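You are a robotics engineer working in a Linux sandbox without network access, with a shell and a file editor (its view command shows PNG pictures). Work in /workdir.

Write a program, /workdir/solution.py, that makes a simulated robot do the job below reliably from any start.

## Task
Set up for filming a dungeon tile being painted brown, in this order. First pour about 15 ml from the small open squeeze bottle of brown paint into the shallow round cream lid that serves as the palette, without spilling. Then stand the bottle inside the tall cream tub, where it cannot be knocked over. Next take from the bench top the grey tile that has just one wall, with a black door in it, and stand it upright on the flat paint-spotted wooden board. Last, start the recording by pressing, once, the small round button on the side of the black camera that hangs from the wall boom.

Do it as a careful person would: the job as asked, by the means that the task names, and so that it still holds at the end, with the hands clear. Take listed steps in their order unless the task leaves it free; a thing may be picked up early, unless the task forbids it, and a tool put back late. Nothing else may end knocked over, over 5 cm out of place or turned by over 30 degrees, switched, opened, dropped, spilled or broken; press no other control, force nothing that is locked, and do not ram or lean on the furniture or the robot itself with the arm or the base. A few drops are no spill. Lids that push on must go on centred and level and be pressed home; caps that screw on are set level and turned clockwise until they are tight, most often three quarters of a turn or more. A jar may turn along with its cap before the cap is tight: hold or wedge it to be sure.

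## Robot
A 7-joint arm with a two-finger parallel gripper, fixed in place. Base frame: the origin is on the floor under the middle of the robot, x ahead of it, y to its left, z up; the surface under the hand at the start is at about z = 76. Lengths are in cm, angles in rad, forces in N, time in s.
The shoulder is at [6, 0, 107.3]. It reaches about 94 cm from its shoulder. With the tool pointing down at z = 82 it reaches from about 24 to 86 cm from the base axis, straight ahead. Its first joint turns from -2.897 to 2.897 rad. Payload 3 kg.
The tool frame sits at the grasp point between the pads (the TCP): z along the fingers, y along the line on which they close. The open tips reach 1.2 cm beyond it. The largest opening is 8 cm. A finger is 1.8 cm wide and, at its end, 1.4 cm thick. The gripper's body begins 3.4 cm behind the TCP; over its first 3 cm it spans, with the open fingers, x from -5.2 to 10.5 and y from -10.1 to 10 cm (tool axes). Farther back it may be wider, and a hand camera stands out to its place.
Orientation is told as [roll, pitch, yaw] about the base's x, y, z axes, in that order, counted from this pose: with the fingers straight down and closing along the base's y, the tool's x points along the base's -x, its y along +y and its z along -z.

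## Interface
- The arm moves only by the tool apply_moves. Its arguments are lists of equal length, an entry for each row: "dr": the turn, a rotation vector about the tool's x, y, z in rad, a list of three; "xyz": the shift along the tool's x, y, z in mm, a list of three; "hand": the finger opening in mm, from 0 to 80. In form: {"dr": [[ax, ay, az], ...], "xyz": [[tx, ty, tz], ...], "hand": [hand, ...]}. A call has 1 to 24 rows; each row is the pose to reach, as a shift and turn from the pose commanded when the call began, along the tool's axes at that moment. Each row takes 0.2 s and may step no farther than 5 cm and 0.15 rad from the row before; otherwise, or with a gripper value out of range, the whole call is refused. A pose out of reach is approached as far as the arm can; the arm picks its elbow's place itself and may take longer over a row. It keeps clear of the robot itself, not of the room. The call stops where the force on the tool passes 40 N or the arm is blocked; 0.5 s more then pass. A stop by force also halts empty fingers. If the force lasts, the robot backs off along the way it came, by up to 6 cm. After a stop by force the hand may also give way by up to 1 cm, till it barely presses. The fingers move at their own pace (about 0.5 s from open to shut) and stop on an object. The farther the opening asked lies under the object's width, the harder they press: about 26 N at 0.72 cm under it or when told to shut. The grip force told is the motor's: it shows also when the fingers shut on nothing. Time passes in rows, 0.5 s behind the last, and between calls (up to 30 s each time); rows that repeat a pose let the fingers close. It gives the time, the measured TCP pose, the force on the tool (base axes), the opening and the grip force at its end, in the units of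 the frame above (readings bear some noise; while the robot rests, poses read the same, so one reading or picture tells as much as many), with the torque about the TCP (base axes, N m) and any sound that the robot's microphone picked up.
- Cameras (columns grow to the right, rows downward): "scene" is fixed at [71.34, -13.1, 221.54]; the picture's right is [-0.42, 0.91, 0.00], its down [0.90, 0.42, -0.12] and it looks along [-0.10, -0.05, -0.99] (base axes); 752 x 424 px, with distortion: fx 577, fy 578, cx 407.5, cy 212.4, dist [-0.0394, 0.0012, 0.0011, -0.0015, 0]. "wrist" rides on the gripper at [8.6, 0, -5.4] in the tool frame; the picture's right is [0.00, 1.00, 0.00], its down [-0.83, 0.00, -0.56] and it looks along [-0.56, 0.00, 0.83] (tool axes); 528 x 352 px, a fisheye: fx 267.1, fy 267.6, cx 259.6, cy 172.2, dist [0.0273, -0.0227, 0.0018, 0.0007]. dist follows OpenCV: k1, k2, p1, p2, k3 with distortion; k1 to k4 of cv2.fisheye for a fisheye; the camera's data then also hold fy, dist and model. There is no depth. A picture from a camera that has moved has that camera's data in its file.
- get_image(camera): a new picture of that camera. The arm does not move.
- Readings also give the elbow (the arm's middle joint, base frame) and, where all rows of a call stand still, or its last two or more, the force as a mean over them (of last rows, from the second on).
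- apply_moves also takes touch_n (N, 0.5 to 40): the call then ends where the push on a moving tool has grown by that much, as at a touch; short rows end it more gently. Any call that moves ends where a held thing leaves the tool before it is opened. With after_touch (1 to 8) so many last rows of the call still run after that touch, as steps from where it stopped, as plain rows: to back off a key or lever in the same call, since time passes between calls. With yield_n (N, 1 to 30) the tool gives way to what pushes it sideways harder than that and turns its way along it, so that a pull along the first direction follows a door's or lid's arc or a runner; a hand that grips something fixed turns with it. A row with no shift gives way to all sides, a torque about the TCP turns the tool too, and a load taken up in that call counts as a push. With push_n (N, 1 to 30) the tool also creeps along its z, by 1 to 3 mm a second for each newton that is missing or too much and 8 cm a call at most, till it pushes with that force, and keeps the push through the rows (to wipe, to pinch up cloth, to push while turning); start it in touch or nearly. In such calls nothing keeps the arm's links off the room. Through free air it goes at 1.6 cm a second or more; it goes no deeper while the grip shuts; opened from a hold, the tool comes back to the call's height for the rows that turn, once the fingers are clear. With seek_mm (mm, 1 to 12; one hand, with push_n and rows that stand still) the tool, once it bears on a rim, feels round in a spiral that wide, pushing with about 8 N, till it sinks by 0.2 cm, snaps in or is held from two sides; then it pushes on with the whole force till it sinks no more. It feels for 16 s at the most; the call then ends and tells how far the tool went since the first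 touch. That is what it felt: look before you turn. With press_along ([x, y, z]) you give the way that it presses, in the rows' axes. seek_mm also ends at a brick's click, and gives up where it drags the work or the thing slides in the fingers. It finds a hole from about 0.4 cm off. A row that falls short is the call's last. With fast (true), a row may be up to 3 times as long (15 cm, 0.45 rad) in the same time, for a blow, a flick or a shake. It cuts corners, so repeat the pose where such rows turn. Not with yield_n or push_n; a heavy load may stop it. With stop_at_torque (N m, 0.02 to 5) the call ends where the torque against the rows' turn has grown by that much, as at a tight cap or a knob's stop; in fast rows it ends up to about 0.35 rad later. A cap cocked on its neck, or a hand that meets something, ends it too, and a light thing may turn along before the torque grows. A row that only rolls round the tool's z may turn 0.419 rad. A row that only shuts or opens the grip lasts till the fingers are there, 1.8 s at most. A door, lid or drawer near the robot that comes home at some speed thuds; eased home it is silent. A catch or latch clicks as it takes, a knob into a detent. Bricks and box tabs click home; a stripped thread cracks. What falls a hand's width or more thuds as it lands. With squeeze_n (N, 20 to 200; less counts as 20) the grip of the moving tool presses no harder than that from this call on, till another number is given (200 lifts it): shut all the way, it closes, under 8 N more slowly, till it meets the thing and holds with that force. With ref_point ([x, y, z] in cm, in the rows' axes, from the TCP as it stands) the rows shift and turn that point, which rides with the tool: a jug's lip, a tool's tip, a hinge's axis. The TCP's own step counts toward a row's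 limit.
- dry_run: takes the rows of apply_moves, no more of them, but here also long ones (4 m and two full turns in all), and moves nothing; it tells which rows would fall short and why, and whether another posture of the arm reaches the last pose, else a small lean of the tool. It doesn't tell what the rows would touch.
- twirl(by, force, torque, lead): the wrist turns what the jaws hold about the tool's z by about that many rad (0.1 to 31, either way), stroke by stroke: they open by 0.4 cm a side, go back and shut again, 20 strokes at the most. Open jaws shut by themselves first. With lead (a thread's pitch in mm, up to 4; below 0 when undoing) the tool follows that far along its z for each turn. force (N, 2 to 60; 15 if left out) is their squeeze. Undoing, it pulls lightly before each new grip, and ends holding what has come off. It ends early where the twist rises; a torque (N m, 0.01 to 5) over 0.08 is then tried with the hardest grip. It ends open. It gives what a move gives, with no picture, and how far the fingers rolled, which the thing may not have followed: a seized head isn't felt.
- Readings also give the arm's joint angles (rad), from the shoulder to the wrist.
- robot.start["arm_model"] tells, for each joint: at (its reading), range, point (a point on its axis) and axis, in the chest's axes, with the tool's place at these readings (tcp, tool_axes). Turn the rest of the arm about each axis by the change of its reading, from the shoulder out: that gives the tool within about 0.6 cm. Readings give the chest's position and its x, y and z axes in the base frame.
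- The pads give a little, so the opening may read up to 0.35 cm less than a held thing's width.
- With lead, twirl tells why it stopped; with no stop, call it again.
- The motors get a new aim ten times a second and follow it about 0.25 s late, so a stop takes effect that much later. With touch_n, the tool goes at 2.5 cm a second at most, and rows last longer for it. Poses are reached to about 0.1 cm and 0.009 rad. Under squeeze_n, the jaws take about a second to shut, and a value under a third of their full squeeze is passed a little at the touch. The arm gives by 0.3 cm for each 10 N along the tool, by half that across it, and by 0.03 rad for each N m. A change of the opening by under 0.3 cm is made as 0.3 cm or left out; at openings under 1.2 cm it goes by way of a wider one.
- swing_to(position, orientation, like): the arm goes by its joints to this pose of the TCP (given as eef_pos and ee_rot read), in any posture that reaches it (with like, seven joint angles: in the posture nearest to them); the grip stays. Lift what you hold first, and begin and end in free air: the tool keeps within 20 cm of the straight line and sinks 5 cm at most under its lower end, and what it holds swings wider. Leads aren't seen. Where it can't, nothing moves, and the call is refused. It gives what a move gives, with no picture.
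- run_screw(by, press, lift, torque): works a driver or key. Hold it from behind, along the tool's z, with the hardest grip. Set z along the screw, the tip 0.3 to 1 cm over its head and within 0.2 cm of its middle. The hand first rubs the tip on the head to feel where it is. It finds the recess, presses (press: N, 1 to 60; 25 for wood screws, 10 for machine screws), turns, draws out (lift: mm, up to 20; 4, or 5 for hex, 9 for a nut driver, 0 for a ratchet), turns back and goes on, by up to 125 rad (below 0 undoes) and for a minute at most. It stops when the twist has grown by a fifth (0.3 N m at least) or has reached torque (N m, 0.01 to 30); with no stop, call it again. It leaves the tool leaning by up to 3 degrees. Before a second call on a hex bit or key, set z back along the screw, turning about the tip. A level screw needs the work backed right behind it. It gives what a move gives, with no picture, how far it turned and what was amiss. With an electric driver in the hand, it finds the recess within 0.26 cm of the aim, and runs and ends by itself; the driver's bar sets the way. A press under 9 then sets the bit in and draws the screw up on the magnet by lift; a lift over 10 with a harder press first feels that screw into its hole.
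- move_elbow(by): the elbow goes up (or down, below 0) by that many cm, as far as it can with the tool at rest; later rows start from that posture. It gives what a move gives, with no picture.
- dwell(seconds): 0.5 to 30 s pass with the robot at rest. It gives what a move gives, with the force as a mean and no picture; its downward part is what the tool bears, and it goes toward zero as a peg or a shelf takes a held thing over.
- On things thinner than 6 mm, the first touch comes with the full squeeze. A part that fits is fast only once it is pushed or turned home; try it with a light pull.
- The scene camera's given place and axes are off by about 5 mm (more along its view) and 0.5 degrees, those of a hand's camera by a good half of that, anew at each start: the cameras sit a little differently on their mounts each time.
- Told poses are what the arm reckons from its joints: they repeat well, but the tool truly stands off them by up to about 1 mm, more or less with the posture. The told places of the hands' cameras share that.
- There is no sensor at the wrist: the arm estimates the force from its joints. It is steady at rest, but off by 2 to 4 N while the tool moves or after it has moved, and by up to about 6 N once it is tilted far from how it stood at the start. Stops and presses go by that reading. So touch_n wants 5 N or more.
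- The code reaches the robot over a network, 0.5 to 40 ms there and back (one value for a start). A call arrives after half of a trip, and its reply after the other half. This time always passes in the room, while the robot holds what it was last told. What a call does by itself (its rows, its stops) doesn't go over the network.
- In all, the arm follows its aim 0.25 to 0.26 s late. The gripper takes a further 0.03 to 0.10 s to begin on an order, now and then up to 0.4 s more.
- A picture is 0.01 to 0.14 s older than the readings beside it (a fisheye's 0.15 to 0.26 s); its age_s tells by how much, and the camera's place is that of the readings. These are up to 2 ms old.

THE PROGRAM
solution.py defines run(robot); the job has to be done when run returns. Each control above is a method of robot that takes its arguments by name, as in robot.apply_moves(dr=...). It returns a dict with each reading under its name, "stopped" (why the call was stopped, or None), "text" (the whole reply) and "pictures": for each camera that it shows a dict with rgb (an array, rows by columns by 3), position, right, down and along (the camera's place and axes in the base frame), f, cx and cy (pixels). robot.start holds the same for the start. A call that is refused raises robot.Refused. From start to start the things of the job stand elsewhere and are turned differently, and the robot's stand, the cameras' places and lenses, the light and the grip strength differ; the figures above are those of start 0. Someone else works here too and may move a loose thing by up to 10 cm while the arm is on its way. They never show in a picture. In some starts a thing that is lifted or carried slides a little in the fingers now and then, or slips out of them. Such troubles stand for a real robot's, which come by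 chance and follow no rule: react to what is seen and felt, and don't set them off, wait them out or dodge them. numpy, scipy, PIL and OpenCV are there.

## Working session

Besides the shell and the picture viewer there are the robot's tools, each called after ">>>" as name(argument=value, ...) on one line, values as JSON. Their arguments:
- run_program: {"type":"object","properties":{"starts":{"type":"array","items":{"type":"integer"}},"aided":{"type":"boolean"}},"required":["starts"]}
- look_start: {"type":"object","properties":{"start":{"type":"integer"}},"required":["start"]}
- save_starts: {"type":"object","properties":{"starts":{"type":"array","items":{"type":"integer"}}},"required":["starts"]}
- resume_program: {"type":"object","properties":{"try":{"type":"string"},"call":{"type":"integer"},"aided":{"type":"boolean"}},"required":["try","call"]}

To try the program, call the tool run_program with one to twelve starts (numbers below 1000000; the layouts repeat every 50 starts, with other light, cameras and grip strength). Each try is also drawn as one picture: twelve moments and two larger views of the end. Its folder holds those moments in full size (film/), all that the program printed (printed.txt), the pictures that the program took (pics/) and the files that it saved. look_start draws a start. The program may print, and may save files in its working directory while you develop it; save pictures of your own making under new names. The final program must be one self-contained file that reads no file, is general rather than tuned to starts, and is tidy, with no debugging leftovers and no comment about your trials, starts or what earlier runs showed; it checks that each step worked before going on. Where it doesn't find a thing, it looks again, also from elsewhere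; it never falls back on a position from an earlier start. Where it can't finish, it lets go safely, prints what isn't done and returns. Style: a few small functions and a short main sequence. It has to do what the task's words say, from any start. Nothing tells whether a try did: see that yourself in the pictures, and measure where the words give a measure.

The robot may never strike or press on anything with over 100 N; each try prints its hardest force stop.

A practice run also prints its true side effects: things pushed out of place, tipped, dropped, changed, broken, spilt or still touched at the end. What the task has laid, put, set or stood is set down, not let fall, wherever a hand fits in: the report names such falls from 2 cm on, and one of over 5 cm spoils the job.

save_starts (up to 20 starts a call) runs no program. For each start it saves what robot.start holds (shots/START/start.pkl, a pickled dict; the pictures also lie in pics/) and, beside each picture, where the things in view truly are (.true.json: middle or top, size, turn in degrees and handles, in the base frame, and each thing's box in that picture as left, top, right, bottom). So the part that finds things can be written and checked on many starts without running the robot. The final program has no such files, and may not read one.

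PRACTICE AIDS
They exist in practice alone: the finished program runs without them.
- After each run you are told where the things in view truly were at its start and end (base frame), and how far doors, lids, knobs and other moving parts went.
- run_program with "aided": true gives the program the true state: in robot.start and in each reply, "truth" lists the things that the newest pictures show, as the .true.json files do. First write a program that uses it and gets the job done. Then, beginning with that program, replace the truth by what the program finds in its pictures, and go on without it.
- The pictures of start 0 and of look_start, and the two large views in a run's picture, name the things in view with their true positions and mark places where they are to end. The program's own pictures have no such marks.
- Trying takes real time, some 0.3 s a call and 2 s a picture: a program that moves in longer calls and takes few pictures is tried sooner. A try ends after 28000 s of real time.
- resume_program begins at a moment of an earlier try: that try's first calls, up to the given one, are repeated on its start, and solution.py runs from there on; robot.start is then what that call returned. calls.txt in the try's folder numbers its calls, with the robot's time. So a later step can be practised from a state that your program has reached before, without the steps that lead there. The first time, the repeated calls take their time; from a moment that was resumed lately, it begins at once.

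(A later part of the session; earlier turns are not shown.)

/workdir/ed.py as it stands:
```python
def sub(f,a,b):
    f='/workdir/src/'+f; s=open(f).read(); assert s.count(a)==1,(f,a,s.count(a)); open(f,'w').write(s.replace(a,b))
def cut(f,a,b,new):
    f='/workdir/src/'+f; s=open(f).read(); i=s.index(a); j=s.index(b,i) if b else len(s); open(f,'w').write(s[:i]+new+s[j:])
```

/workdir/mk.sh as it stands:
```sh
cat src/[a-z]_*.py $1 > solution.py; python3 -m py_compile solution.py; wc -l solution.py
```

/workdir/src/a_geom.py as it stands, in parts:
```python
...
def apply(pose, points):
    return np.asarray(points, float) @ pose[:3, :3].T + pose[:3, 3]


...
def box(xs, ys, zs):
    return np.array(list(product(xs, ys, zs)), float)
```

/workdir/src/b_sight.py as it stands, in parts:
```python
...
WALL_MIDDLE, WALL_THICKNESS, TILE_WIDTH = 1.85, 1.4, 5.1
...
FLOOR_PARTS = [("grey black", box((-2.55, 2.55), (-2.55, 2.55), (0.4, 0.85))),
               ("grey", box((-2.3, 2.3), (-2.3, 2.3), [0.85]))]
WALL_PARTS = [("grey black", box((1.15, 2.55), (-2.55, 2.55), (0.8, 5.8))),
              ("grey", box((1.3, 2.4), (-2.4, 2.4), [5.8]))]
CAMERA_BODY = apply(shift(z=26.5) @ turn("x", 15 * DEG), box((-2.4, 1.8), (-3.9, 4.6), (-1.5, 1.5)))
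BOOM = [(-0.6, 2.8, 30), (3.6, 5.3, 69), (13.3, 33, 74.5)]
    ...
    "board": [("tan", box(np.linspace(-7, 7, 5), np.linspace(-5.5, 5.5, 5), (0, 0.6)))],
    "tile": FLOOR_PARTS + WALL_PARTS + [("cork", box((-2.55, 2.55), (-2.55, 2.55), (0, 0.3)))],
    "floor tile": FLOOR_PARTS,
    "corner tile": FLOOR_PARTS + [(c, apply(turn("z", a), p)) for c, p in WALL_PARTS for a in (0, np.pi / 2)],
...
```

```bash
cd /workdir && cat src/e_job.py
```

```text
# ---------------------------------------------------------------- taking and setting down

def take(scene, name, grips, costs):
    """Picks a thing up with the best of these grips: (the tool's pose in the thing's frame, the width there)."""
    arm = scene.arm

    def way(grip, _=None):
        tool = scene.pose(name) @ grip
        return [tool @ shift(z=-back) for back in (11, 8, 5, 2.5, 0)] + [shift(z=up) @ tool for up in (3, 6)]

    arm.open(8)
    for _ in range(4):
        grip, width = scene.reach(name, way, grips, costs)
        arm.move(way(grip)[2])
        if not scene.confirm(name):
            continue
        poses = way(grip)
        if not arm.move(poses[4], touch_n=10):
            arm.open(0)
            if abs(arm.now["finger_gap"] - width) < 0.45:
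                arm.width, arm.grip = arm.now["finger_gap"], grip
                if name == "bottle":
                    arm.first_grip = arm.grip = turn("z", -np.arctan2(grip[1, 2], grip[0, 2])) @ grip
                    arm.first_grip = arm.grip = arm.seen_grip(
                        arm.look(), np.arange(-1.2, 1.3, 0.2), (-0.15, 0.15), np.arange(-0.3, 0.4, 0.1), [0])
                arm.held = name
                arm.move(poses[-1], step=1.5)
                return
            arm.open(8)
        brief(f"missed {name} {arm.now['finger_gap']}")
        arm.move(poses[0])
        scene.search(name)
    raise Trouble(f"the {name} can't be gripped")


def set_down(scene, goal):
    """Lowers the held thing till it stands at the pose goal, lets go and draws the hand up."""
    arm, name = scene.arm, scene.arm.held
    above, tool = arm.pose, goal @ arm.grip
    if arm.move(shift(z=2.5) @ tool, touch_n=6):
        arm.move(above)
        raise Trouble(f"the {name} met something on its way down")
    arm.move(shift(z=-0.3) @ tool, step=0.25, touch_n=5)
    note("down", arm.now["stopped"], (arm.pose - tool)[:3, 3].round(2), arm.now["force"])
    for wider in (0.6, 2.8):  # the thing settles between the fingers first
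        arm.open(min(8.0, arm.width + wider))
    scene.places[name] = np.array([goal[0, 3], goal[1, 3], np.arctan2(goal[1, 0], goal[0, 0])])
    scene.rests[name] = shift(z=goal[2, 3] - BENCH)
    arm.move(shift(z=4) @ tool, step=1)
    arm.move(shift(z=4) @ tool @ shift(z=-7))


def lowering(goal, grip):
    """The tool's way down to where the held thing has the pose goal, and its way out."""
    tool = goal @ grip
    return [shift(z=z) @ tool for z in (6, 3, 0)] + [shift(z=4) @ tool @ shift(z=-back) for back in (0, 3.5, 7)]


def free_hand(scene):
    """Looks for what has slipped out of the hand, or stands what it holds where it came from."""
    arm, name = scene.arm, scene.arm.held
    if arm.lost():
        scene.places[name][:2] = arm.pose[:2, 3]
        arm.open(8)
        scene.search(name)
    elif name:
        options = [(standing([*scene.places[name][:2], heading]), arm.grip) for heading in HEADINGS]
        set_down(scene, scene.go(lowering, options)[0])


def attempt(step, scene, *arguments, tries=4):
    """Does a step; after a trouble it begins again with the hand free."""
    for count in range(tries):
        try:
            if count:
                free_hand(scene)
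            return step(scene, *arguments)
        except (Trouble, scene.arm.robot.Refused) as trouble:
            if count == tries - 1:
                raise
            print(f"Trying again, as {trouble}.")


# ---------------------------------------------------------------- the bottle

ML_PER_CM, PUDDLE_HEIGHT, FLOOR_ML = 20.0, 0.6, 7.5  # FLOOR_ML just covers the lid's floor
ENOUGH = 12.0  # the thick paint heaps up in the middle: its edge reads this once about 14 ml are in
FIRST_TILT, LEAST_STEP, ML_PER_DEGREE = 86.8, 1.2, 2.3


def hold_bottle(scene):
    """Takes the bottle just under its shoulder, anew if it has slid far in the fingers."""
    arm = scene.arm
    if arm.held and (np.array(apart(arm.grip, arm.first_grip)) > (0.6, 20 * DEG)).any():
        brief("regrip")
        free_hand(scene)
    if not arm.held:
        grips = [shift(z=7.5) @ leaning(heading, lean * DEG) for lean in (46, 35) for heading in HEADINGS]
        take(scene, "bottle", list(product(grips, [2 * BOTTLE_RADIUS])), np.repeat([0, 2.5], len(HEADINGS)))


def pouring(lid, heading, height, tilt):
    """The pose of the bottle that has its lip over the lid's middle at this tilt."""
    height = max(height, BOTTLE_HEIGHT * np.cos(tilt) + 1.05 * np.sin(tilt) + 2.5)
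    return (shift(*lid[:3, 3]) @ turn("z", heading) @ shift(0.9, 0, height) @ turn("y", tilt)
            @ shift(-MOUTH_RADIUS, 0, -BOTTLE_HEIGHT))


def steepest_fall(view, image, lid, radii, heights):
    """The (radius, height) on this line at which the image falls most on the lid's far side, and by how much."""
    line = np.transpose(np.broadcast_arrays(radii, heights))
    values = view.sample(image, apply(lid, [rings(circle, count=150)[np.r_[-20:21]] for circle in line])).mean(1)
    fall = -np.gradient(gaussian_filter1d(values, 2))
    steps = np.arange(len(line)) - fall.argmax()
    weights = np.maximum(fall - 0.6 * fall.max(), 1e-9) * (abs(steps) < 12)
    return *(weights @ line / weights.sum()), np.ptp(np.interp((-15, 12), steps, values))


def gauge(view, place):
    """How clear the paint's edge is on the lid's far wall, the ml by its height, and the floor's wet share."""
    lid = standing([*place[:2], view.bearing(place)])
    warmth = view.tint[..., 1].copy()
    wet = np.float32((warmth > 0.7) | (view.rgb.min(2) > 200))
    floor = rings((0.5, PUDDLE_HEIGHT), (1.3, PUDDLE_HEIGHT), (1.7, PUDDLE_HEIGHT)) + (0.6, 0, 0)
    rim = steepest_fall(view, view.rgb[..., 0].copy(), lid, LID_RIM + np.linspace(-0.4, 0.4, 33), LID_HEIGHT)[0]
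    _, level, clear = steepest_fall(view, warmth, lid @ shift(rim - LID_RIM), LID_BORE, np.linspace(-0.3, 1.6, 96))
    return clear, ML_PER_CM * (level - LID_FLOOR), view.sample(wet, apply(lid, floor)[None]).mean()


def lid_content(scene, expected):
    """The ml in the lid. The paint's edge is clear only on a lit wall; on a shaded one it reads low."""
    readings = []
    for count in range(3):
        view = scene.inspect("lid")
        clear, amount, wet = gauge(view, scene.places["lid"])
        brief(f"ml {amount:.1f}/{clear * 100:.0f}" + (f"/{wet:.1f}" if wet < 0.9 else ""))
        if clear > 0.57:
            return amount
        readings.append((wet, amount if clear > 0.33 else 0))
        if count < 2:
            scene.gaze("lid", (17, 21, 26), view.bearing(scene.places["lid"]))
    wet, amount = np.max(readings, 0)
    return max(amount, expected, FLOOR_ML) if wet > 0.75 else FLOOR_ML * wet


def pour_portion(scene, tilt):
    """Holds the bottle at a tilt over the lid till it stops running; ends with the lid in view beside it."""
    arm = scene.arm

    def way(heading, roll, height, away):
        lid, angles = scene.pose("lid"), (42, 52, 62, 72, 80, tilt)
        poses = [pouring(lid, heading, height, angle * DEG) @ turn("z", roll) @ arm.grip for angle in angles]
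        back = np.r_[-poses[-1][:2, 2] / np.linalg.norm(poses[-1][:2, 2]), 0.4] * away  # out from under the camera
        poses[:3] = [shift(*back * share) @ pose for share, pose in zip((1, 1, 0.5), poses)]
        aside = (np.linalg.inv(poses[0]) @ lid)[1, 3]
        return [poses[0] @ shift(y=aside - np.copysign(7, aside))] + poses[1:]

    hold_bottle(scene)
    options = list(product(HEADINGS, (-0.3, 0.3, -0.6, 0.6, -0.9, 0.9), (4.4, 6.5, 8.5), (0, 10)))
    moves = [apart(arm.pose, way(*option)[0])[1] > 0.1 for option in options]  # the same way pours alike
    option = scene.reach("lid", way, options, np.abs(options) @ (0, 1, 1, 0.3) + 3 * np.array(moves), tries=2)
    note("pour option", np.round(option, 2))
    poses = way(*option)
    try:
        arm.move(*poses[1:-1], swivel=0.08)
        for _ in range(3):
            scene.watch("lid")
            if not scene.passable(way(*option)[-1:], "lid"):
                raise Trouble("the bottle has slid too far in the fingers")
            if apart(arm.pose, way(*option)[-1])[1] > 0.5 * DEG:
                arm.move(way(*option)[-1], swivel=0.05)
            arm.wait(4)
        brief(f"({arm.lean(arm.joints)[0] / DEG:.1f})")
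    finally:
        arm.move(poses[4], poses[3], swivel=0.08, rest=5)
        arm.move(poses[2], poses[1], swivel=0.08, rest=5)
    arm.move(poses[0], step=1.5)


def pour(scene):
    """Tilts the bottle a little farther each time, till the lid holds about 15 ml."""
    tilt, amount = FIRST_TILT, 0.0
    while tilt < 115:
        attempt(pour_portion, scene, tilt)
        amount = attempt(lid_content, scene, amount)
        if amount > ENOUGH:
            return
        step = LEAST_STEP + max(0, FLOOR_ML - 1 - amount) / ML_PER_DEGREE
        tilt, amount = tilt + step, amount + 0.6 * step * ML_PER_DEGREE  # a cautious guess at the next reading
    raise Trouble("the lid doesn't fill")


def stow_bottle(scene):
    """Lowers the bottle into the tub as deep as the fingers, which don't fit in, allow."""
    arm = scene.arm

    def goal(heading, short):
        tips = apply(arm.grip, box((-0.9, 0.9), [0], [1.1]))[:, 2].min()
        return standing([*scene.places["tub"][:2], heading]) @ shift(-short, 0, max(TUB_FLOOR, TUB_HEIGHT + 0.5 - tips))

    def way(*option):
        return [goal(*option) @ shift(x, 0, 8.3) @ arm.grip for x in (-6, 0)] + lowering(goal(*option), arm.grip)

    hold_bottle(scene)
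    options = list(product(HEADINGS, (0, 0.8)))
    option = scene.reach("tub", way, options, [3 * short for _, short in options])
    arm.move(way(*option)[1])
    scene.watch("tub")
    arm.move(way(*option)[1])
    set_down(scene, goal(*option))


def stow(scene):
    """Stands the bottle in the tub and makes sure that the tub still stands round it."""
    attempt(stow_bottle, scene)
    scene.inspect("tub")
    if np.linalg.norm((scene.places["tub"] - scene.places["bottle"])[:2]) > 3:
        raise Trouble("the bottle isn't in the tub")


# ---------------------------------------------------------------- the tile

def tile_grips(rest):
    """Grips from above on the top of the wall, by its faces or by its ends; and the widths there."""
    leans = [0] + [side * lean * DEG for lean in (15, 30, 38, 45, 60, 68, 76) for side in (-1, 1)]
    by_ends = shift(0.7, 0, 4.7) if abs(rest[2, 0]) > 0.5 else shift(WALL_MIDDLE, 0, 4.7)
    kinds = [(shift(WALL_MIDDLE, 0, 4.8), np.pi / 2, WALL_THICKNESS), (by_ends, 0, TILE_WIDTH)]
    grips = [(point @ leaning(heading + side, lean), width)
             for point, heading, width in kinds for side in (0, np.pi) for lean in leans]
    return [(grip, width) for grip, width in grips if (rest @ grip)[2, 2] < -0.45]


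def move_tile(scene):
    arm = scene.arm

    def goal(heading):
        return scene.pose("board") @ turn("z", heading) @ shift(z=BOARD_HEIGHT)

    def way(heading, grip):
        return [shift(z=9) @ goal(heading) @ grip] + lowering(goal(heading), grip)

    grips = tile_grips(scene.rests["tile"])
    scene.avoid("board")
    choices = np.array([len(arm.plan([way(heading, grip) for heading in HEADINGS], need=0)) for grip, _ in grips])
    costs = np.array([1.5 * np.arccos(-grip[2, 2]) + 0.5 * width for grip, width in grips]) + 3 * (choices < 6)
    useful = np.flatnonzero(choices >= min(1, choices.max()))
    take(scene, "tile", [grips[k] for k in useful], costs[useful])
    heading, grip = scene.reach("board", way, list(product(HEADINGS, [arm.grip])))
    arm.move(way(heading, grip)[1])
    scene.watch("board")
    set_down(scene, goal(heading))
    scene.inspect("tile")
    scene.inspect("board")
    if scene.rests["tile"][2, 2] < 0.9 or not scene.over_board("tile", 3):
        raise Trouble("the tile doesn't stand on the board")


# ---------------------------------------------------------------- the button

def brightest(views, poses, middle, bright, dark, costs=0.0):
    """The one of these poses of the camera at which a circle about middle is brighter than others."""
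    total = 0
    for view in views:
        light = [view.sample(view.light, (apply(turn("y", np.pi / 2), rings((radius, 0), count=20)) + middle)
                             @ poses[:, :3, :3].swapaxes(1, 2) + poses[:, None, :3, 3])
                 for radius in (bright, *dark)]
        total += np.tanh(3 * (light[0] - np.max(light[1:], 0))).mean(1) / len(views)
    return poses[np.argmax(total - costs)], total[np.argmax(total - costs)]


def find_button(views, camera):
    """The camera's pose near this one by the button's bright ring and the knob's cap, and how clear the ring is."""
    for reach, count, pull in ((2.5, 41, 0.03), (0.15, 7, 0)):
        line = np.linspace(-reach, reach, count)
        steps = box(line, line, line[abs(line) < 0.3])
        camera, ring = brightest(views, np.array([camera @ shift(*step) for step in steps]), BUTTON,
                                 0.47, (0.2, 0.8), pull * (steps ** 2).sum(1))
    angles = np.arange(-15, 16) * DEG
    poses = np.array([camera @ shift(*BUTTON) @ turn("z", angle) @ shift(*-BUTTON) for angle in angles])
    return brightest(views, poses, KNOB, 0.15, (0.5,), 3 * angles ** 2)[0], ring


def presses(eye):
    """Tool poses in the camera's frame that put a corner of the shut fingers on the button, and their costs."""
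    fingers = solid([box((-0.9, 0.9), (-1.42, 1.42), (-0.5, 1.15)),
                     np.r_[box((-0.9, 0.9), (-1.5, 1.5), [-0.5]), box((-0.9, 0.9), (-2.7, 2.7), [-2.1])]], 8)
    tools, costs = [], []
    for heading, dip, spin in product((-16, -8, 0, 15, 30), (-30, -15, 0, 15, 30, 45), range(0, 360, 15)):
        tool = leaning(heading * DEG, (90 - dip) * DEG) @ turn("z", spin * DEG)
        corners = apply(tool, box((-0.8, 0.8), (-1.3, 1.3), [1.15]))
        second, lead = corners[np.argsort(corners[:, 0])[-2:]]
        tool = shift(*(BUTTON - lead)) @ tool
        beside = apply(tool, fingers) - KNOB
        room = np.linalg.norm(beside[beside[:, 0] > -0.4, 1:], axis=1).min() - KNOB_RADIUS
        sight = BUTTON - apply(tool @ shift(z=-6), eye)
        square, past_knob, _ = sight / np.linalg.norm(sight)
        if room > 0.3 and lead[0] - second[0] > 0.15 and square > 0.6 and past_knob > 0:
            tools.append(tool)
            costs.append(-6 * room - 6 * square)
    return tools, np.array(costs)


def press_button(scene):
    """Finds the button in two looks and presses it in one stroke."""
    arm = scene.arm
    arm.open(0)
    tools, costs = presses(arm.eye)

    def way(camera, tool):
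        return [camera @ tool @ shift(0, -3, -8), camera @ tool @ shift(0, 2, -5), camera @ shift(-3) @ tool]

    camera = scene.pose("camera")
    _, tool = scene.go(way, list(product([camera], tools)), costs + RANDOM.random(len(costs)), need=0.3)
    views = [scene.look()]
    arm.move(way(find_button(views, camera)[0], tool)[1], touch_n=12)
    views.append(scene.look())
    camera, clear = find_button(views, camera)
    brief(f"button {apply(camera, BUTTON).round(2)} yaw {np.arctan2(camera[1, 0], camera[0, 0]) / DEG:.0f} q {clear:.2f}")
    back = [arm.pose, way(camera, tool)[0]]
    if clear < 0.72:
        scene.places["camera"] = fit("camera", views + [scene.look("scene")], scene.places["camera"], any_yaw=False)[0]
    elif not arm.move(way(camera, tool)[2], touch_n=12):
        scene.places["camera"] = np.array([*camera[:2, 3], np.arctan2(camera[1, 0], camera[0, 0])])
        arm.move(camera @ shift(1.0) @ tool, step=0.2, touch_n=10)
        brief(f"depth {(np.linalg.inv(camera) @ arm.pose - tool)[:3, 3].round(2)} {arm.now.get('heard')}")
        arm.move(way(camera, tool)[2])
    arm.move(*back)


def start_recording(scene):
    """Presses the button; tries again only if it hasn't clicked."""
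    before = scene.arm.clicks
    for _ in range(4):
        try:
            press_button(scene)
        except Trouble as trouble:
            print("At the button:", trouble)
        if scene.arm.clicks > before:
            return
    raise Trouble("the button doesn't click")


# ---------------------------------------------------------------- the job

STEPS = [("find the things", Scene.survey),
         ("pour the paint", pour),
         ("stand the bottle in the tub", stow),
         ("stand the tile on the board", lambda scene: attempt(move_tile, scene)),
         ("start the recording", start_recording)]


def let_go(arm):
    """Rights the held thing where it is, lowers it till it touches and opens the hand."""
    thing = arm.pose @ np.linalg.inv(arm.grip)
    tool = standing([*thing[:2, 3], np.arctan2(-thing[0, 1], thing[1, 1])]) @ arm.grip
    if not arm.move(shift(z=arm.pose[2, 3] - tool[2, 3]) @ tool, touch_n=6):
        arm.move(tool, step=1, touch_n=6)
    arm.open(8)
    arm.move(arm.pose @ shift(z=-7), touch_n=10)


def withdraw(scene):
    """Stands what is still held back on the bench and folds the arm."""
    arm = scene.arm
    try:
        free_hand(scene)
    except Trouble:
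        if arm.held and not arm.lost():
            let_go(arm)
    arm.travel(FOLDED + [np.clip(arm.joints[0], -1.5, 1.5), 0, 0, 0, 0, 0, 0])


def run(robot):
    scene = Scene(Arm(robot))
    for number, (_, step) in enumerate(STEPS):
        try:
            step(scene)
        except (Trouble, robot.Refused) as trouble:
            print(f"Stopped, as {trouble}. Not done:", "; ".join(task for task, _ in STEPS[number:]))
            break
    try:
        withdraw(scene)
    except (Trouble, robot.Refused) as trouble:
        print("The arm stays where it is, as", trouble)
```

```bash
cd /workdir && cat > /tmp/e.py <<'EOF'
from ed import *
sub('src/b_sight.py','''    "tile": FLOOR_PARTS + WALL_PARTS + [("cork", box((-2.55, 2.55), (-2.55, 2.55), (0, 0.3)))],
''','''    "tile": FLOOR_PARTS + [WALL_PARTS[0], DOOR, WALL_PARTS[1], CORK],
''')
sub('src/b_sight.py','''CAMERA_BODY = apply(''','''DOOR = ("black", box([WALL_MIDDLE], (-0.9, 0.9), (1.5, 3.8)))
CORK = ("cork", box((-2.55, 2.55), (-2.55, 2.55), (0, 0.3)))
CAMERA_BODY = apply(''')
EOF
cp -r src src_v3; cat t78.py; ls runs | tail -40
```

```text
from lib import *
note=brief=lambda *a:None
_find=find; out=[]
def find(name,*a,**k):
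    f=_find(name,*a,**k)
    if name!='cup' and f:
        o=[q for q,p,_ in f if np.linalg.norm((p-f[0][1])[:2])>5]
        t=T.get(name); err=np.linalg.norm(f[0][1][:2]-t) if t is not None else -1
        out.append(f"{name[:3]} {f[0][0]*100:.0f}/{max(o,default=0)*100:.0f}"+('' if 0<=err<2 else f'!{err:.0f}'))
    return f
import lib; lib.find=find; lib.note=lib.brief=note
F=list({g[14:]:g for g in sorted(g for a in sys.argv[1:] for g in glob.glob(f'runs/{a}*'))}.values())
for f in F:
    r=Run(f[5:]); V=[r.at(k) for k in r.pics if r.where(k)=='survey'][:6]
    T={}
    for k in r.pics[:6]:
        r.at(k); T.update({n:np.array(t['centre'][:2]) for n,t in r.truth.items() if n in THINGS})
    T['camera']=r.log[-1]['places']['camera'][:2]
    sc=Scene(r.arm); r.arm.held=None; out.clear(); sc.take_stock(V[::2],V[1::2][-2:],0.5); print(f[5:8],f[14:].rjust(3),' '.join(out[:1]+out[2:]),flush=True)
060_start420
060_start422
060_start423
060_start424
060_start425
060_start427
060_start429
060_start434
060_start438
061_start403
062_start425
063_start422
063_start423
063_start424
063_start425
063_start427
064_start413
064_start420
064_start424
064_start425
064_start427
064_start434
065_start521
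065_start526
065_start528
065_start529
065_start530
065_start531
065_start532
065_start533
065_start535
065_start539
066_start423
066_start521
066_start530
066_start531
066_start532
067_start531
068_start532
069_start423
```

```bash
cd /workdir && export OMP_NUM_THREADS=1 OPENBLAS_NUM_THREADS=1; head -20 lib.py; echo BEFORE; (python3 t78.py 056_start402 059_start417 060_start425 065_start528 065_start533 > /tmp/b1.txt 2>&1 &) ; python3 t78.py 065_start521 065_start526 065_start529 065_start535 065_start539 > /tmp/b2.txt 2>&1; sleep 10; cat /tmp/b1.txt /tmp/b2.txt; PYTHONPATH=. python3 /tmp/e.py; echo AFTER; (python3 t78.py 056_start402 059_start417 060_start425 065_start528 065_start533 > /tmp/b1.txt 2>&1 &) ; python3 t78.py 065_start521 065_start526 065_start529 065_start535 065_start539 > /tmp/b2.txt 2>&1; sleep 10; cat /tmp/b1.txt /tmp/b2.txt
```

```text
import glob,types,pickle,json,time,sys
for f in sorted(glob.glob('/workdir/src/[a-y]_*.py')): exec(compile(open(f).read(),f,'exec'))
from truth import truth,bench,start,rz,SH
import vis
def fake(st): return types.SimpleNamespace(start=st)
def draw(view,name,place,im=None,rest=UPRIGHT,col=(255,0,255)):
    im=view.camera['rgb'].copy() if im is None else im
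    for c,p in SHAPES[name]: cv2.polylines(im,[view.outline(apply(standing(place)@rest,p))],True,col,1,cv2.LINE_AA,4)
    return im
def wrap(a,p=360): return (a+p/2)%p-p/2
def true_place(s,n):
    if n=='camera':
        b=bench(s)
        if b is None: return None
        y=b[1]+np.arctan2(-.94,.33); return np.array([*(b[0]-rz(y)@BUTTON)[:2],y])
    t=truth(s)[n]; return np.array([*t['centre'][:2],t['yaw']*DEG])
def load_run(folder,with_start=True):
    st,log=pickle.load(open(folder+'/log.pkl','rb')); arm=Arm(fake(st)); V=[]
    if with_start: V=[('s0',arm.view(st['pictures']['scene'])),('w0',arm.view(st['pictures']['wrist']))]
    for n,now,r in log:
BEFORE
056 402 cam 45/17 boa 73/-77 bot 47/23 lid 77/48 tub 63/-64 til 37/29
059 417 cam 67/26 boa 81/-78 bot 51/11 lid 72/47 tub 68/-18 til 39/1
060 425 cam 57/16 boa 80/-79 bot 53/17 lid 73/44 tub 79/-64 til 50/7
065 528 cam 60/6 boa 85/0 bot 42/12 lid 79/49 tub 73/-70 til 57/3
065 533 cam 59/4 boa 81/-69 bot 59/15 lid 79/-4 tub 82/-65 til 50/16
065 521 cam 63/6 boa 79/0 bot 61/15 lid 78/3 tub 77/0 til 60/18
065 526 cam 80/24 boa 80/-79 bot 57/16 lid 77/48 tub 77/-50 til 56/7
065 529 cam 64/-35 boa 81/-65 bot 57/16 lid 73/36 tub 73/-53 til 50/10
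065 535 cam 41/0 boa 80/-79 bot 56/18 lid 73/41 tub 70/-47 til 58/25
065 539 cam 60/34 boa 80/-72 bot 57/22 lid 66/36 tub 70/-67 til 58/25
AFTER
056 402 cam 45/17 boa 73/-77 bot 47/23 lid 77/48 tub 63/-64 til 37/29
059 417 cam 67/26 boa 81/-78 bot 51/11 lid 72/47 tub 68/-18 til 39/1
060 425 cam 57/16 boa 80/-79 bot 53/17 lid 73/44 tub 79/-64 til 50/7
065 528 cam 60/6 boa 85/0 bot 42/12 lid 79/49 tub 73/-70 til 57/3
065 533 cam 59/4 boa 81/-69 bot 59/15 lid 79/-4 tub 82/-65 til 50/16
065 521 cam 63/6 boa 79/0 bot 61/15 lid 78/3 tub 77/0 til 60/18
065 526 cam 80/24 boa 80/-79 bot 57/16 lid 77/48 tub 77/-50 til 56/7
065 529 cam 64/-35 boa 81/-65 bot 57/16 lid 73/36 tub 73/-53 til 50/10
065 535 cam 41/0 boa 80/-79 bot 56/18 lid 73/41 tub 70/-47 til 58/25
065 539 cam 60/34 boa 80/-72 bot 57/22 lid 66/36 tub 70/-67 til 58/25Traceback (most recent call last):
  File "/tmp/e.py", line 2, in <module>
    sub('src/b_sight.py','''    "tile": FLOOR_PARTS + WALL_PARTS + [("cork", box((-2.55, 2.55), (-2.55, 2.55), (0, 0.3)))],
    ~~~^^^^^^^^^^^^^^^^^^^^^^^^^^^^^^^^^^^^^^^^^^^^^^^^^^^^^^^^^^^^^^^^^^^^^^^^^^^^^^^^^^^^^^^^^^^^^^^^^^^^^^^^^^^^^^^^^^^^
    ''','''    "tile": FLOOR_PARTS + [WALL_PARTS[0], DOOR, WALL_PARTS[1], CORK],
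    ^^^^^^^^^^^^^^^^^^^^^^^^^^^^^^^^^^^^^^^^^^^^^^^^^^^^^^^^^^^^^^^^^^^^^^^^^^^^
    ''')
    ^^^^
  File "/workdir/ed.py", line 2, in sub
    f='/workdir/src/'+f; s=open(f).read(); assert s.count(a)==1,(f,a,s.count(a)); open(f,'w').write(s.replace(a,b))
                           ~~~~^^^
FileNotFoundError: [Errno 2] No such file or directory: '/workdir/src/src/b_sight.py'
```

```bash
cd /workdir && export OMP_NUM_THREADS=1 OPENBLAS_NUM_THREADS=1; sed -i "s#src/b_sight#b_sight#" /tmp/e.py; PYTHONPATH=. python3 /tmp/e.py; grep -n "DOOR\|CORK" src/*.py; echo AFTER; python3 t78.py 056_start402 059_start417 060_start425 065_start528 065_start533 > /tmp/b1.txt 2>&1 & python3 t78.py 065_start521 065_start526 065_start529 065_start535 065_start539 > /tmp/b2.txt 2>&1; wait; cat /tmp/b1.txt /tmp/b2.txt
```

```text
src/b_sight.py:43:DOOR = ("black", box([WALL_MIDDLE], (-0.9, 0.9), (1.5, 3.8)))
src/b_sight.py:44:CORK = ("cork", box((-2.55, 2.55), (-2.55, 2.55), (0, 0.3)))
src/b_sight.py:56:    "tile": FLOOR_PARTS + [WALL_PARTS[0], DOOR, WALL_PARTS[1], CORK],
AFTER
056 402 cam 45/17 boa 73/-77 bot 47/23 lid 77/48 tub 63/-64 til 31/17
059 417 cam 67/26 boa 81/-78 bot 51/11 lid 72/47 tub 68/-18 til 32/-5
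060 425 cam 57/16 boa 80/-79 bot 53/17 lid 73/44 tub 79/-64 til 45/4
065 528 cam 60/6 boa 85/0 bot 42/12 lid 79/49 tub 73/-70 til 49/1
065 533 cam 59/4 boa 81/-69 bot 59/15 lid 79/-4 tub 82/-65 til 40/-7
065 521 cam 63/6 boa 79/0 bot 61/15 lid 78/3 tub 77/0 til 50/12
065 526 cam 80/24 boa 80/-79 bot 57/16 lid 77/48 tub 77/-50 til 52/6
065 529 cam 64/-35 boa 81/-65 bot 57/16 lid 73/36 tub 73/-53 til 38/10
065 535 cam 41/0 boa 80/-79 bot 56/18 lid 73/41 tub 70/-47 til 44/22
065 539 cam 60/34 boa 80/-72 bot 57/22 lid 66/36 tub 70/-67 til 59/-0
```

```bash
cd /workdir && export OMP_NUM_THREADS=1 OPENBLAS_NUM_THREADS=1; ls runs | grep -E "^05[5-9]|^060" | tr '\n' ' '; python3 t78.py 056 057 > /tmp/b1.txt 2>&1 & python3 t78.py 058 059 060 > /tmp/b2.txt 2>&1; wait; cat /tmp/b1.txt /tmp/b2.txt | awk '{print $1,$2,$(NF-1),$NF}' | tr '\n' ';'
```

```text
055_start21 055_start22 055_start26 055_start27 055_start36 055_start37 055_start38 056_start400 056_start401 056_start402 056_start403 056_start404 056_start405 056_start406 056_start407 056_start408 056_start409 057_start402 058_start402 059_start410 059_start411 059_start412 059_start413 059_start414 059_start415 059_start416 059_start417 059_start418 059_start419 060_start412 060_start420 060_start422 060_start423 060_start424 060_start425 060_start427 060_start429 060_start434 060_start438 056 400 til 40/3;056 401 til 46/22;Traceback (most call last):;File "/workdir/t78.py", in <module>;r=Run(f[5:]); V=[r.at(k) if r.where(k)=='survey'][:6];File "/workdir/lib.py", in __init__;s.start,s.log,extra=pickle.load(open('runs/'+folder+'/log.pkl','rb')); s.arm=Arm(fake(s.start)); s.arm=Arm(fake(s.start)); s.scene=Scene(s.arm);~~~~^^^^^^^^^^^^^^^^^^^^^^^^^^^^^^^^                                      ~~~~^^^^^^^^^^^^^^^^^^^^^^^^^^^^^^^^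 ~~~~^^^^^^^^^^^^^^^^^^^^^^^^^^^^^^^^;FileNotFoundError: [Errno directory: 'runs/057_start402/log.pkl';Traceback (most call last):;File "/workdir/t78.py", in <module>;r=Run(f[5:]); V=[r.at(k) if r.where(k)=='survey'][:6];File "/workdir/lib.py", in __init__;s.start,s.log,extra=pickle.load(open('runs/'+folder+'/log.pkl','rb')); s.arm=Arm(fake(s.start)); s.arm=Arm(fake(s.start)); s.scene=Scene(s.arm);~~~~^^^^^^^^^^^^^^^^^^^^^^^^^^^^^^^^                                      ~~~~^^^^^^^^^^^^^^^^^^^^^^^^^^^^^^^^ ~~~~^^^^^^^^^^^^^^^^^^^^^^^^^^^^^^^^;FileNotFoundError: [Errno directory: 'runs/058_start402/log.pkl';
```

```bash
cd /workdir && export OMP_NUM_THREADS=1 OPENBLAS_NUM_THREADS=1; python3 t78.py 056_start40[3-9] 059_start41[0-5] > /tmp/b1.txt 2>&1 & python3 t78.py 059_start41[689] 060_start42[0-479] 060_start43 055_start2[12] > /tmp/b2.txt 2>&1; wait; cat /tmp/b1.txt /tmp/b2.txt | awk '{print $1,$2,$(NF-1),$NF}' | tr '\n' ';'
```

```text
056 403 til 51/-4;056 404 til 58/-16;056 405 til 53/0;056 406 til 59/8;056 407 til 53/-1;056 408 til 59/12;056 409 til 49/12;059 410 til 55/-0;059 411 til 58/15;059 412 til 46/-6;059 413 til 56/2;059 414 til 48/-11;059 415 til 55/-10;055 21 til 52/-12;055 22 til 49/8;059 416 til 48/12;059 418 til 53/-6;059 419 til 38/10;060 420 til 56/14;060 422 til 49/21;060 423 til 37/7;060 424 til 41/21;060 427 til 46/12;060 429 til 46/0;060 434 til 65/6;060 438 til 56/3;
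```

```bash
cd /workdir && python3 mkfinal.py /tmp/final.py; sh mk.sh dev_log.py; cat dev_log.py
```

```text
1315 lines
long 793 121 ranked = self.arm.plan([way(*option) for option in options],
unused arg _ 945
unused arg _ 945
1388 solution.py

# ---- development wrapper: logs every call
import pickle,time,traceback,sys
_run=run
class _Rec:
    def __init__(s,robot): s.r=robot; s.start=robot.start; s.Refused=robot.Refused; s.log=[]; s.now=robot.start; s.seen={}; s.hand={}; s.was=False; s.note(robot.start)
    def note(s,r):
        for t in r.get('truth',[]):
            c=np.array(t['centre']); o=s.seen.get(t['name'])
            if o is not None and 'clear mix' not in t['name'] and 'on the roll' not in t['name'] and sum(u['name']==t['name'] for u in r['truth'])==1 and np.linalg.norm(c-o)>0.25 and not any(k in t['name'] and _S and _S[0].arm.held==n for k,n in (('stone paint bottle','bottle'),('single','tile'))):
                (note if any(k in t['name'] for k in ('stone paint bottle','single')) and s.was else brief)(f"MOVED {t['name']} {o}->{c} tilt {t.get('tilt')} call {len(s.log)}")
            s.seen[t['name']]=c
            if t['name']=='earth stone paint bottle': _T[0]=t.get('tilt')
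            a=_S[0].arm if _S else None
            if a and a.held and {'bottle':'earth stone paint bottle','tile':'single doorway tile'}[a.held]==t['name']:
                P=a.pose@np.linalg.inv(a.grip); d=a.pose[:3,:3].T@(c-apply(P,(0,0,5.05 if a.held=='bottle' else 2.9)))
                d=np.r_[d,(t.get('tilt',0)-np.degrees(np.arccos(min(1,P[2,2]))))/8]
                note('inhand',len(s.log),d.round(2))
                if abs(d-s.hand.setdefault(a.held,d)).max()>0.35: brief(f"SLID {a.held} {len(s.log)} {(d*(1,1,1,8)).round(1)}"); s.hand[a.held]=d
    def __getattr__(s,n):
        def f(**k):
            st=[x.name for x in traceback.extract_stack()[:-1] if x.filename.endswith('solution.py')]
            try: r=getattr(s.r,n)(**k)
            except s.Refused as e: brief(f'REFUSED {n} {str(e)[:80]}'); raise
            if n!='get_image':
                s.now=r
                if r['stopped']: (note if 'as much as was asked' in r['stopped'] and st[-2] in ('set_down','press_button') else brief)(f"STOP {len(s.log)+1} {st[-2]} {r['stopped'][:75]}")
                if r.get('heard') and 'press_button' not in st: brief(f'SOUND {len(s.log)+1} {st[-2]} '+str(r['heard']))
            a=_S[0].arm if _S else None
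            if a and a.held: s.was=True
            if a and not a.held: s.hand={}
            if a and 'move_tile' in st and not a.held and 'set_down' not in st and n!='get_image' and 'take' in st: s.was=False
            s.log.append(dict(call=n,args=k,stack=st,now=s.now,reply=r,held=a and a.held,grip=a and a.grip,places={n:np.array(p) for n,p in _S[0].places.items()} if _S else {},rests=dict(_S[0].rests) if _S else {},more=a and (a.width,a.first_grip,None,a.opening)))
            if n=='get_image': s.note(r)
            return r
        return f
_S=[]; _T=[None]; _brief=brief
def brief(t): _brief(t[:-1]+f'/{_T[0]})' if t[0]=='(' else t)
_init=Scene.__init__
def _i(self,arm): _init(self,arm); _S.append(self)
Scene.__init__=_i
def run(robot):
    rec=_Rec(robot); t=time.process_time()
    try: _run(rec)
    except Exception as e: note(traceback.format_exc()); brief('EXC '+repr(e)+' '+'>'.join(x.name for x in traceback.extract_tb(e.__traceback__)[2:]))
    print(' | '.join(BRIEF),'| cpu',round(time.process_time()-t)); open('notes.txt','w').write(chr(10).join(NOTES))
    pickle.dump((rec.start,rec.log,_S and (_S[0].heights,_S[0].cups)),open('log.pkl','wb'))
```

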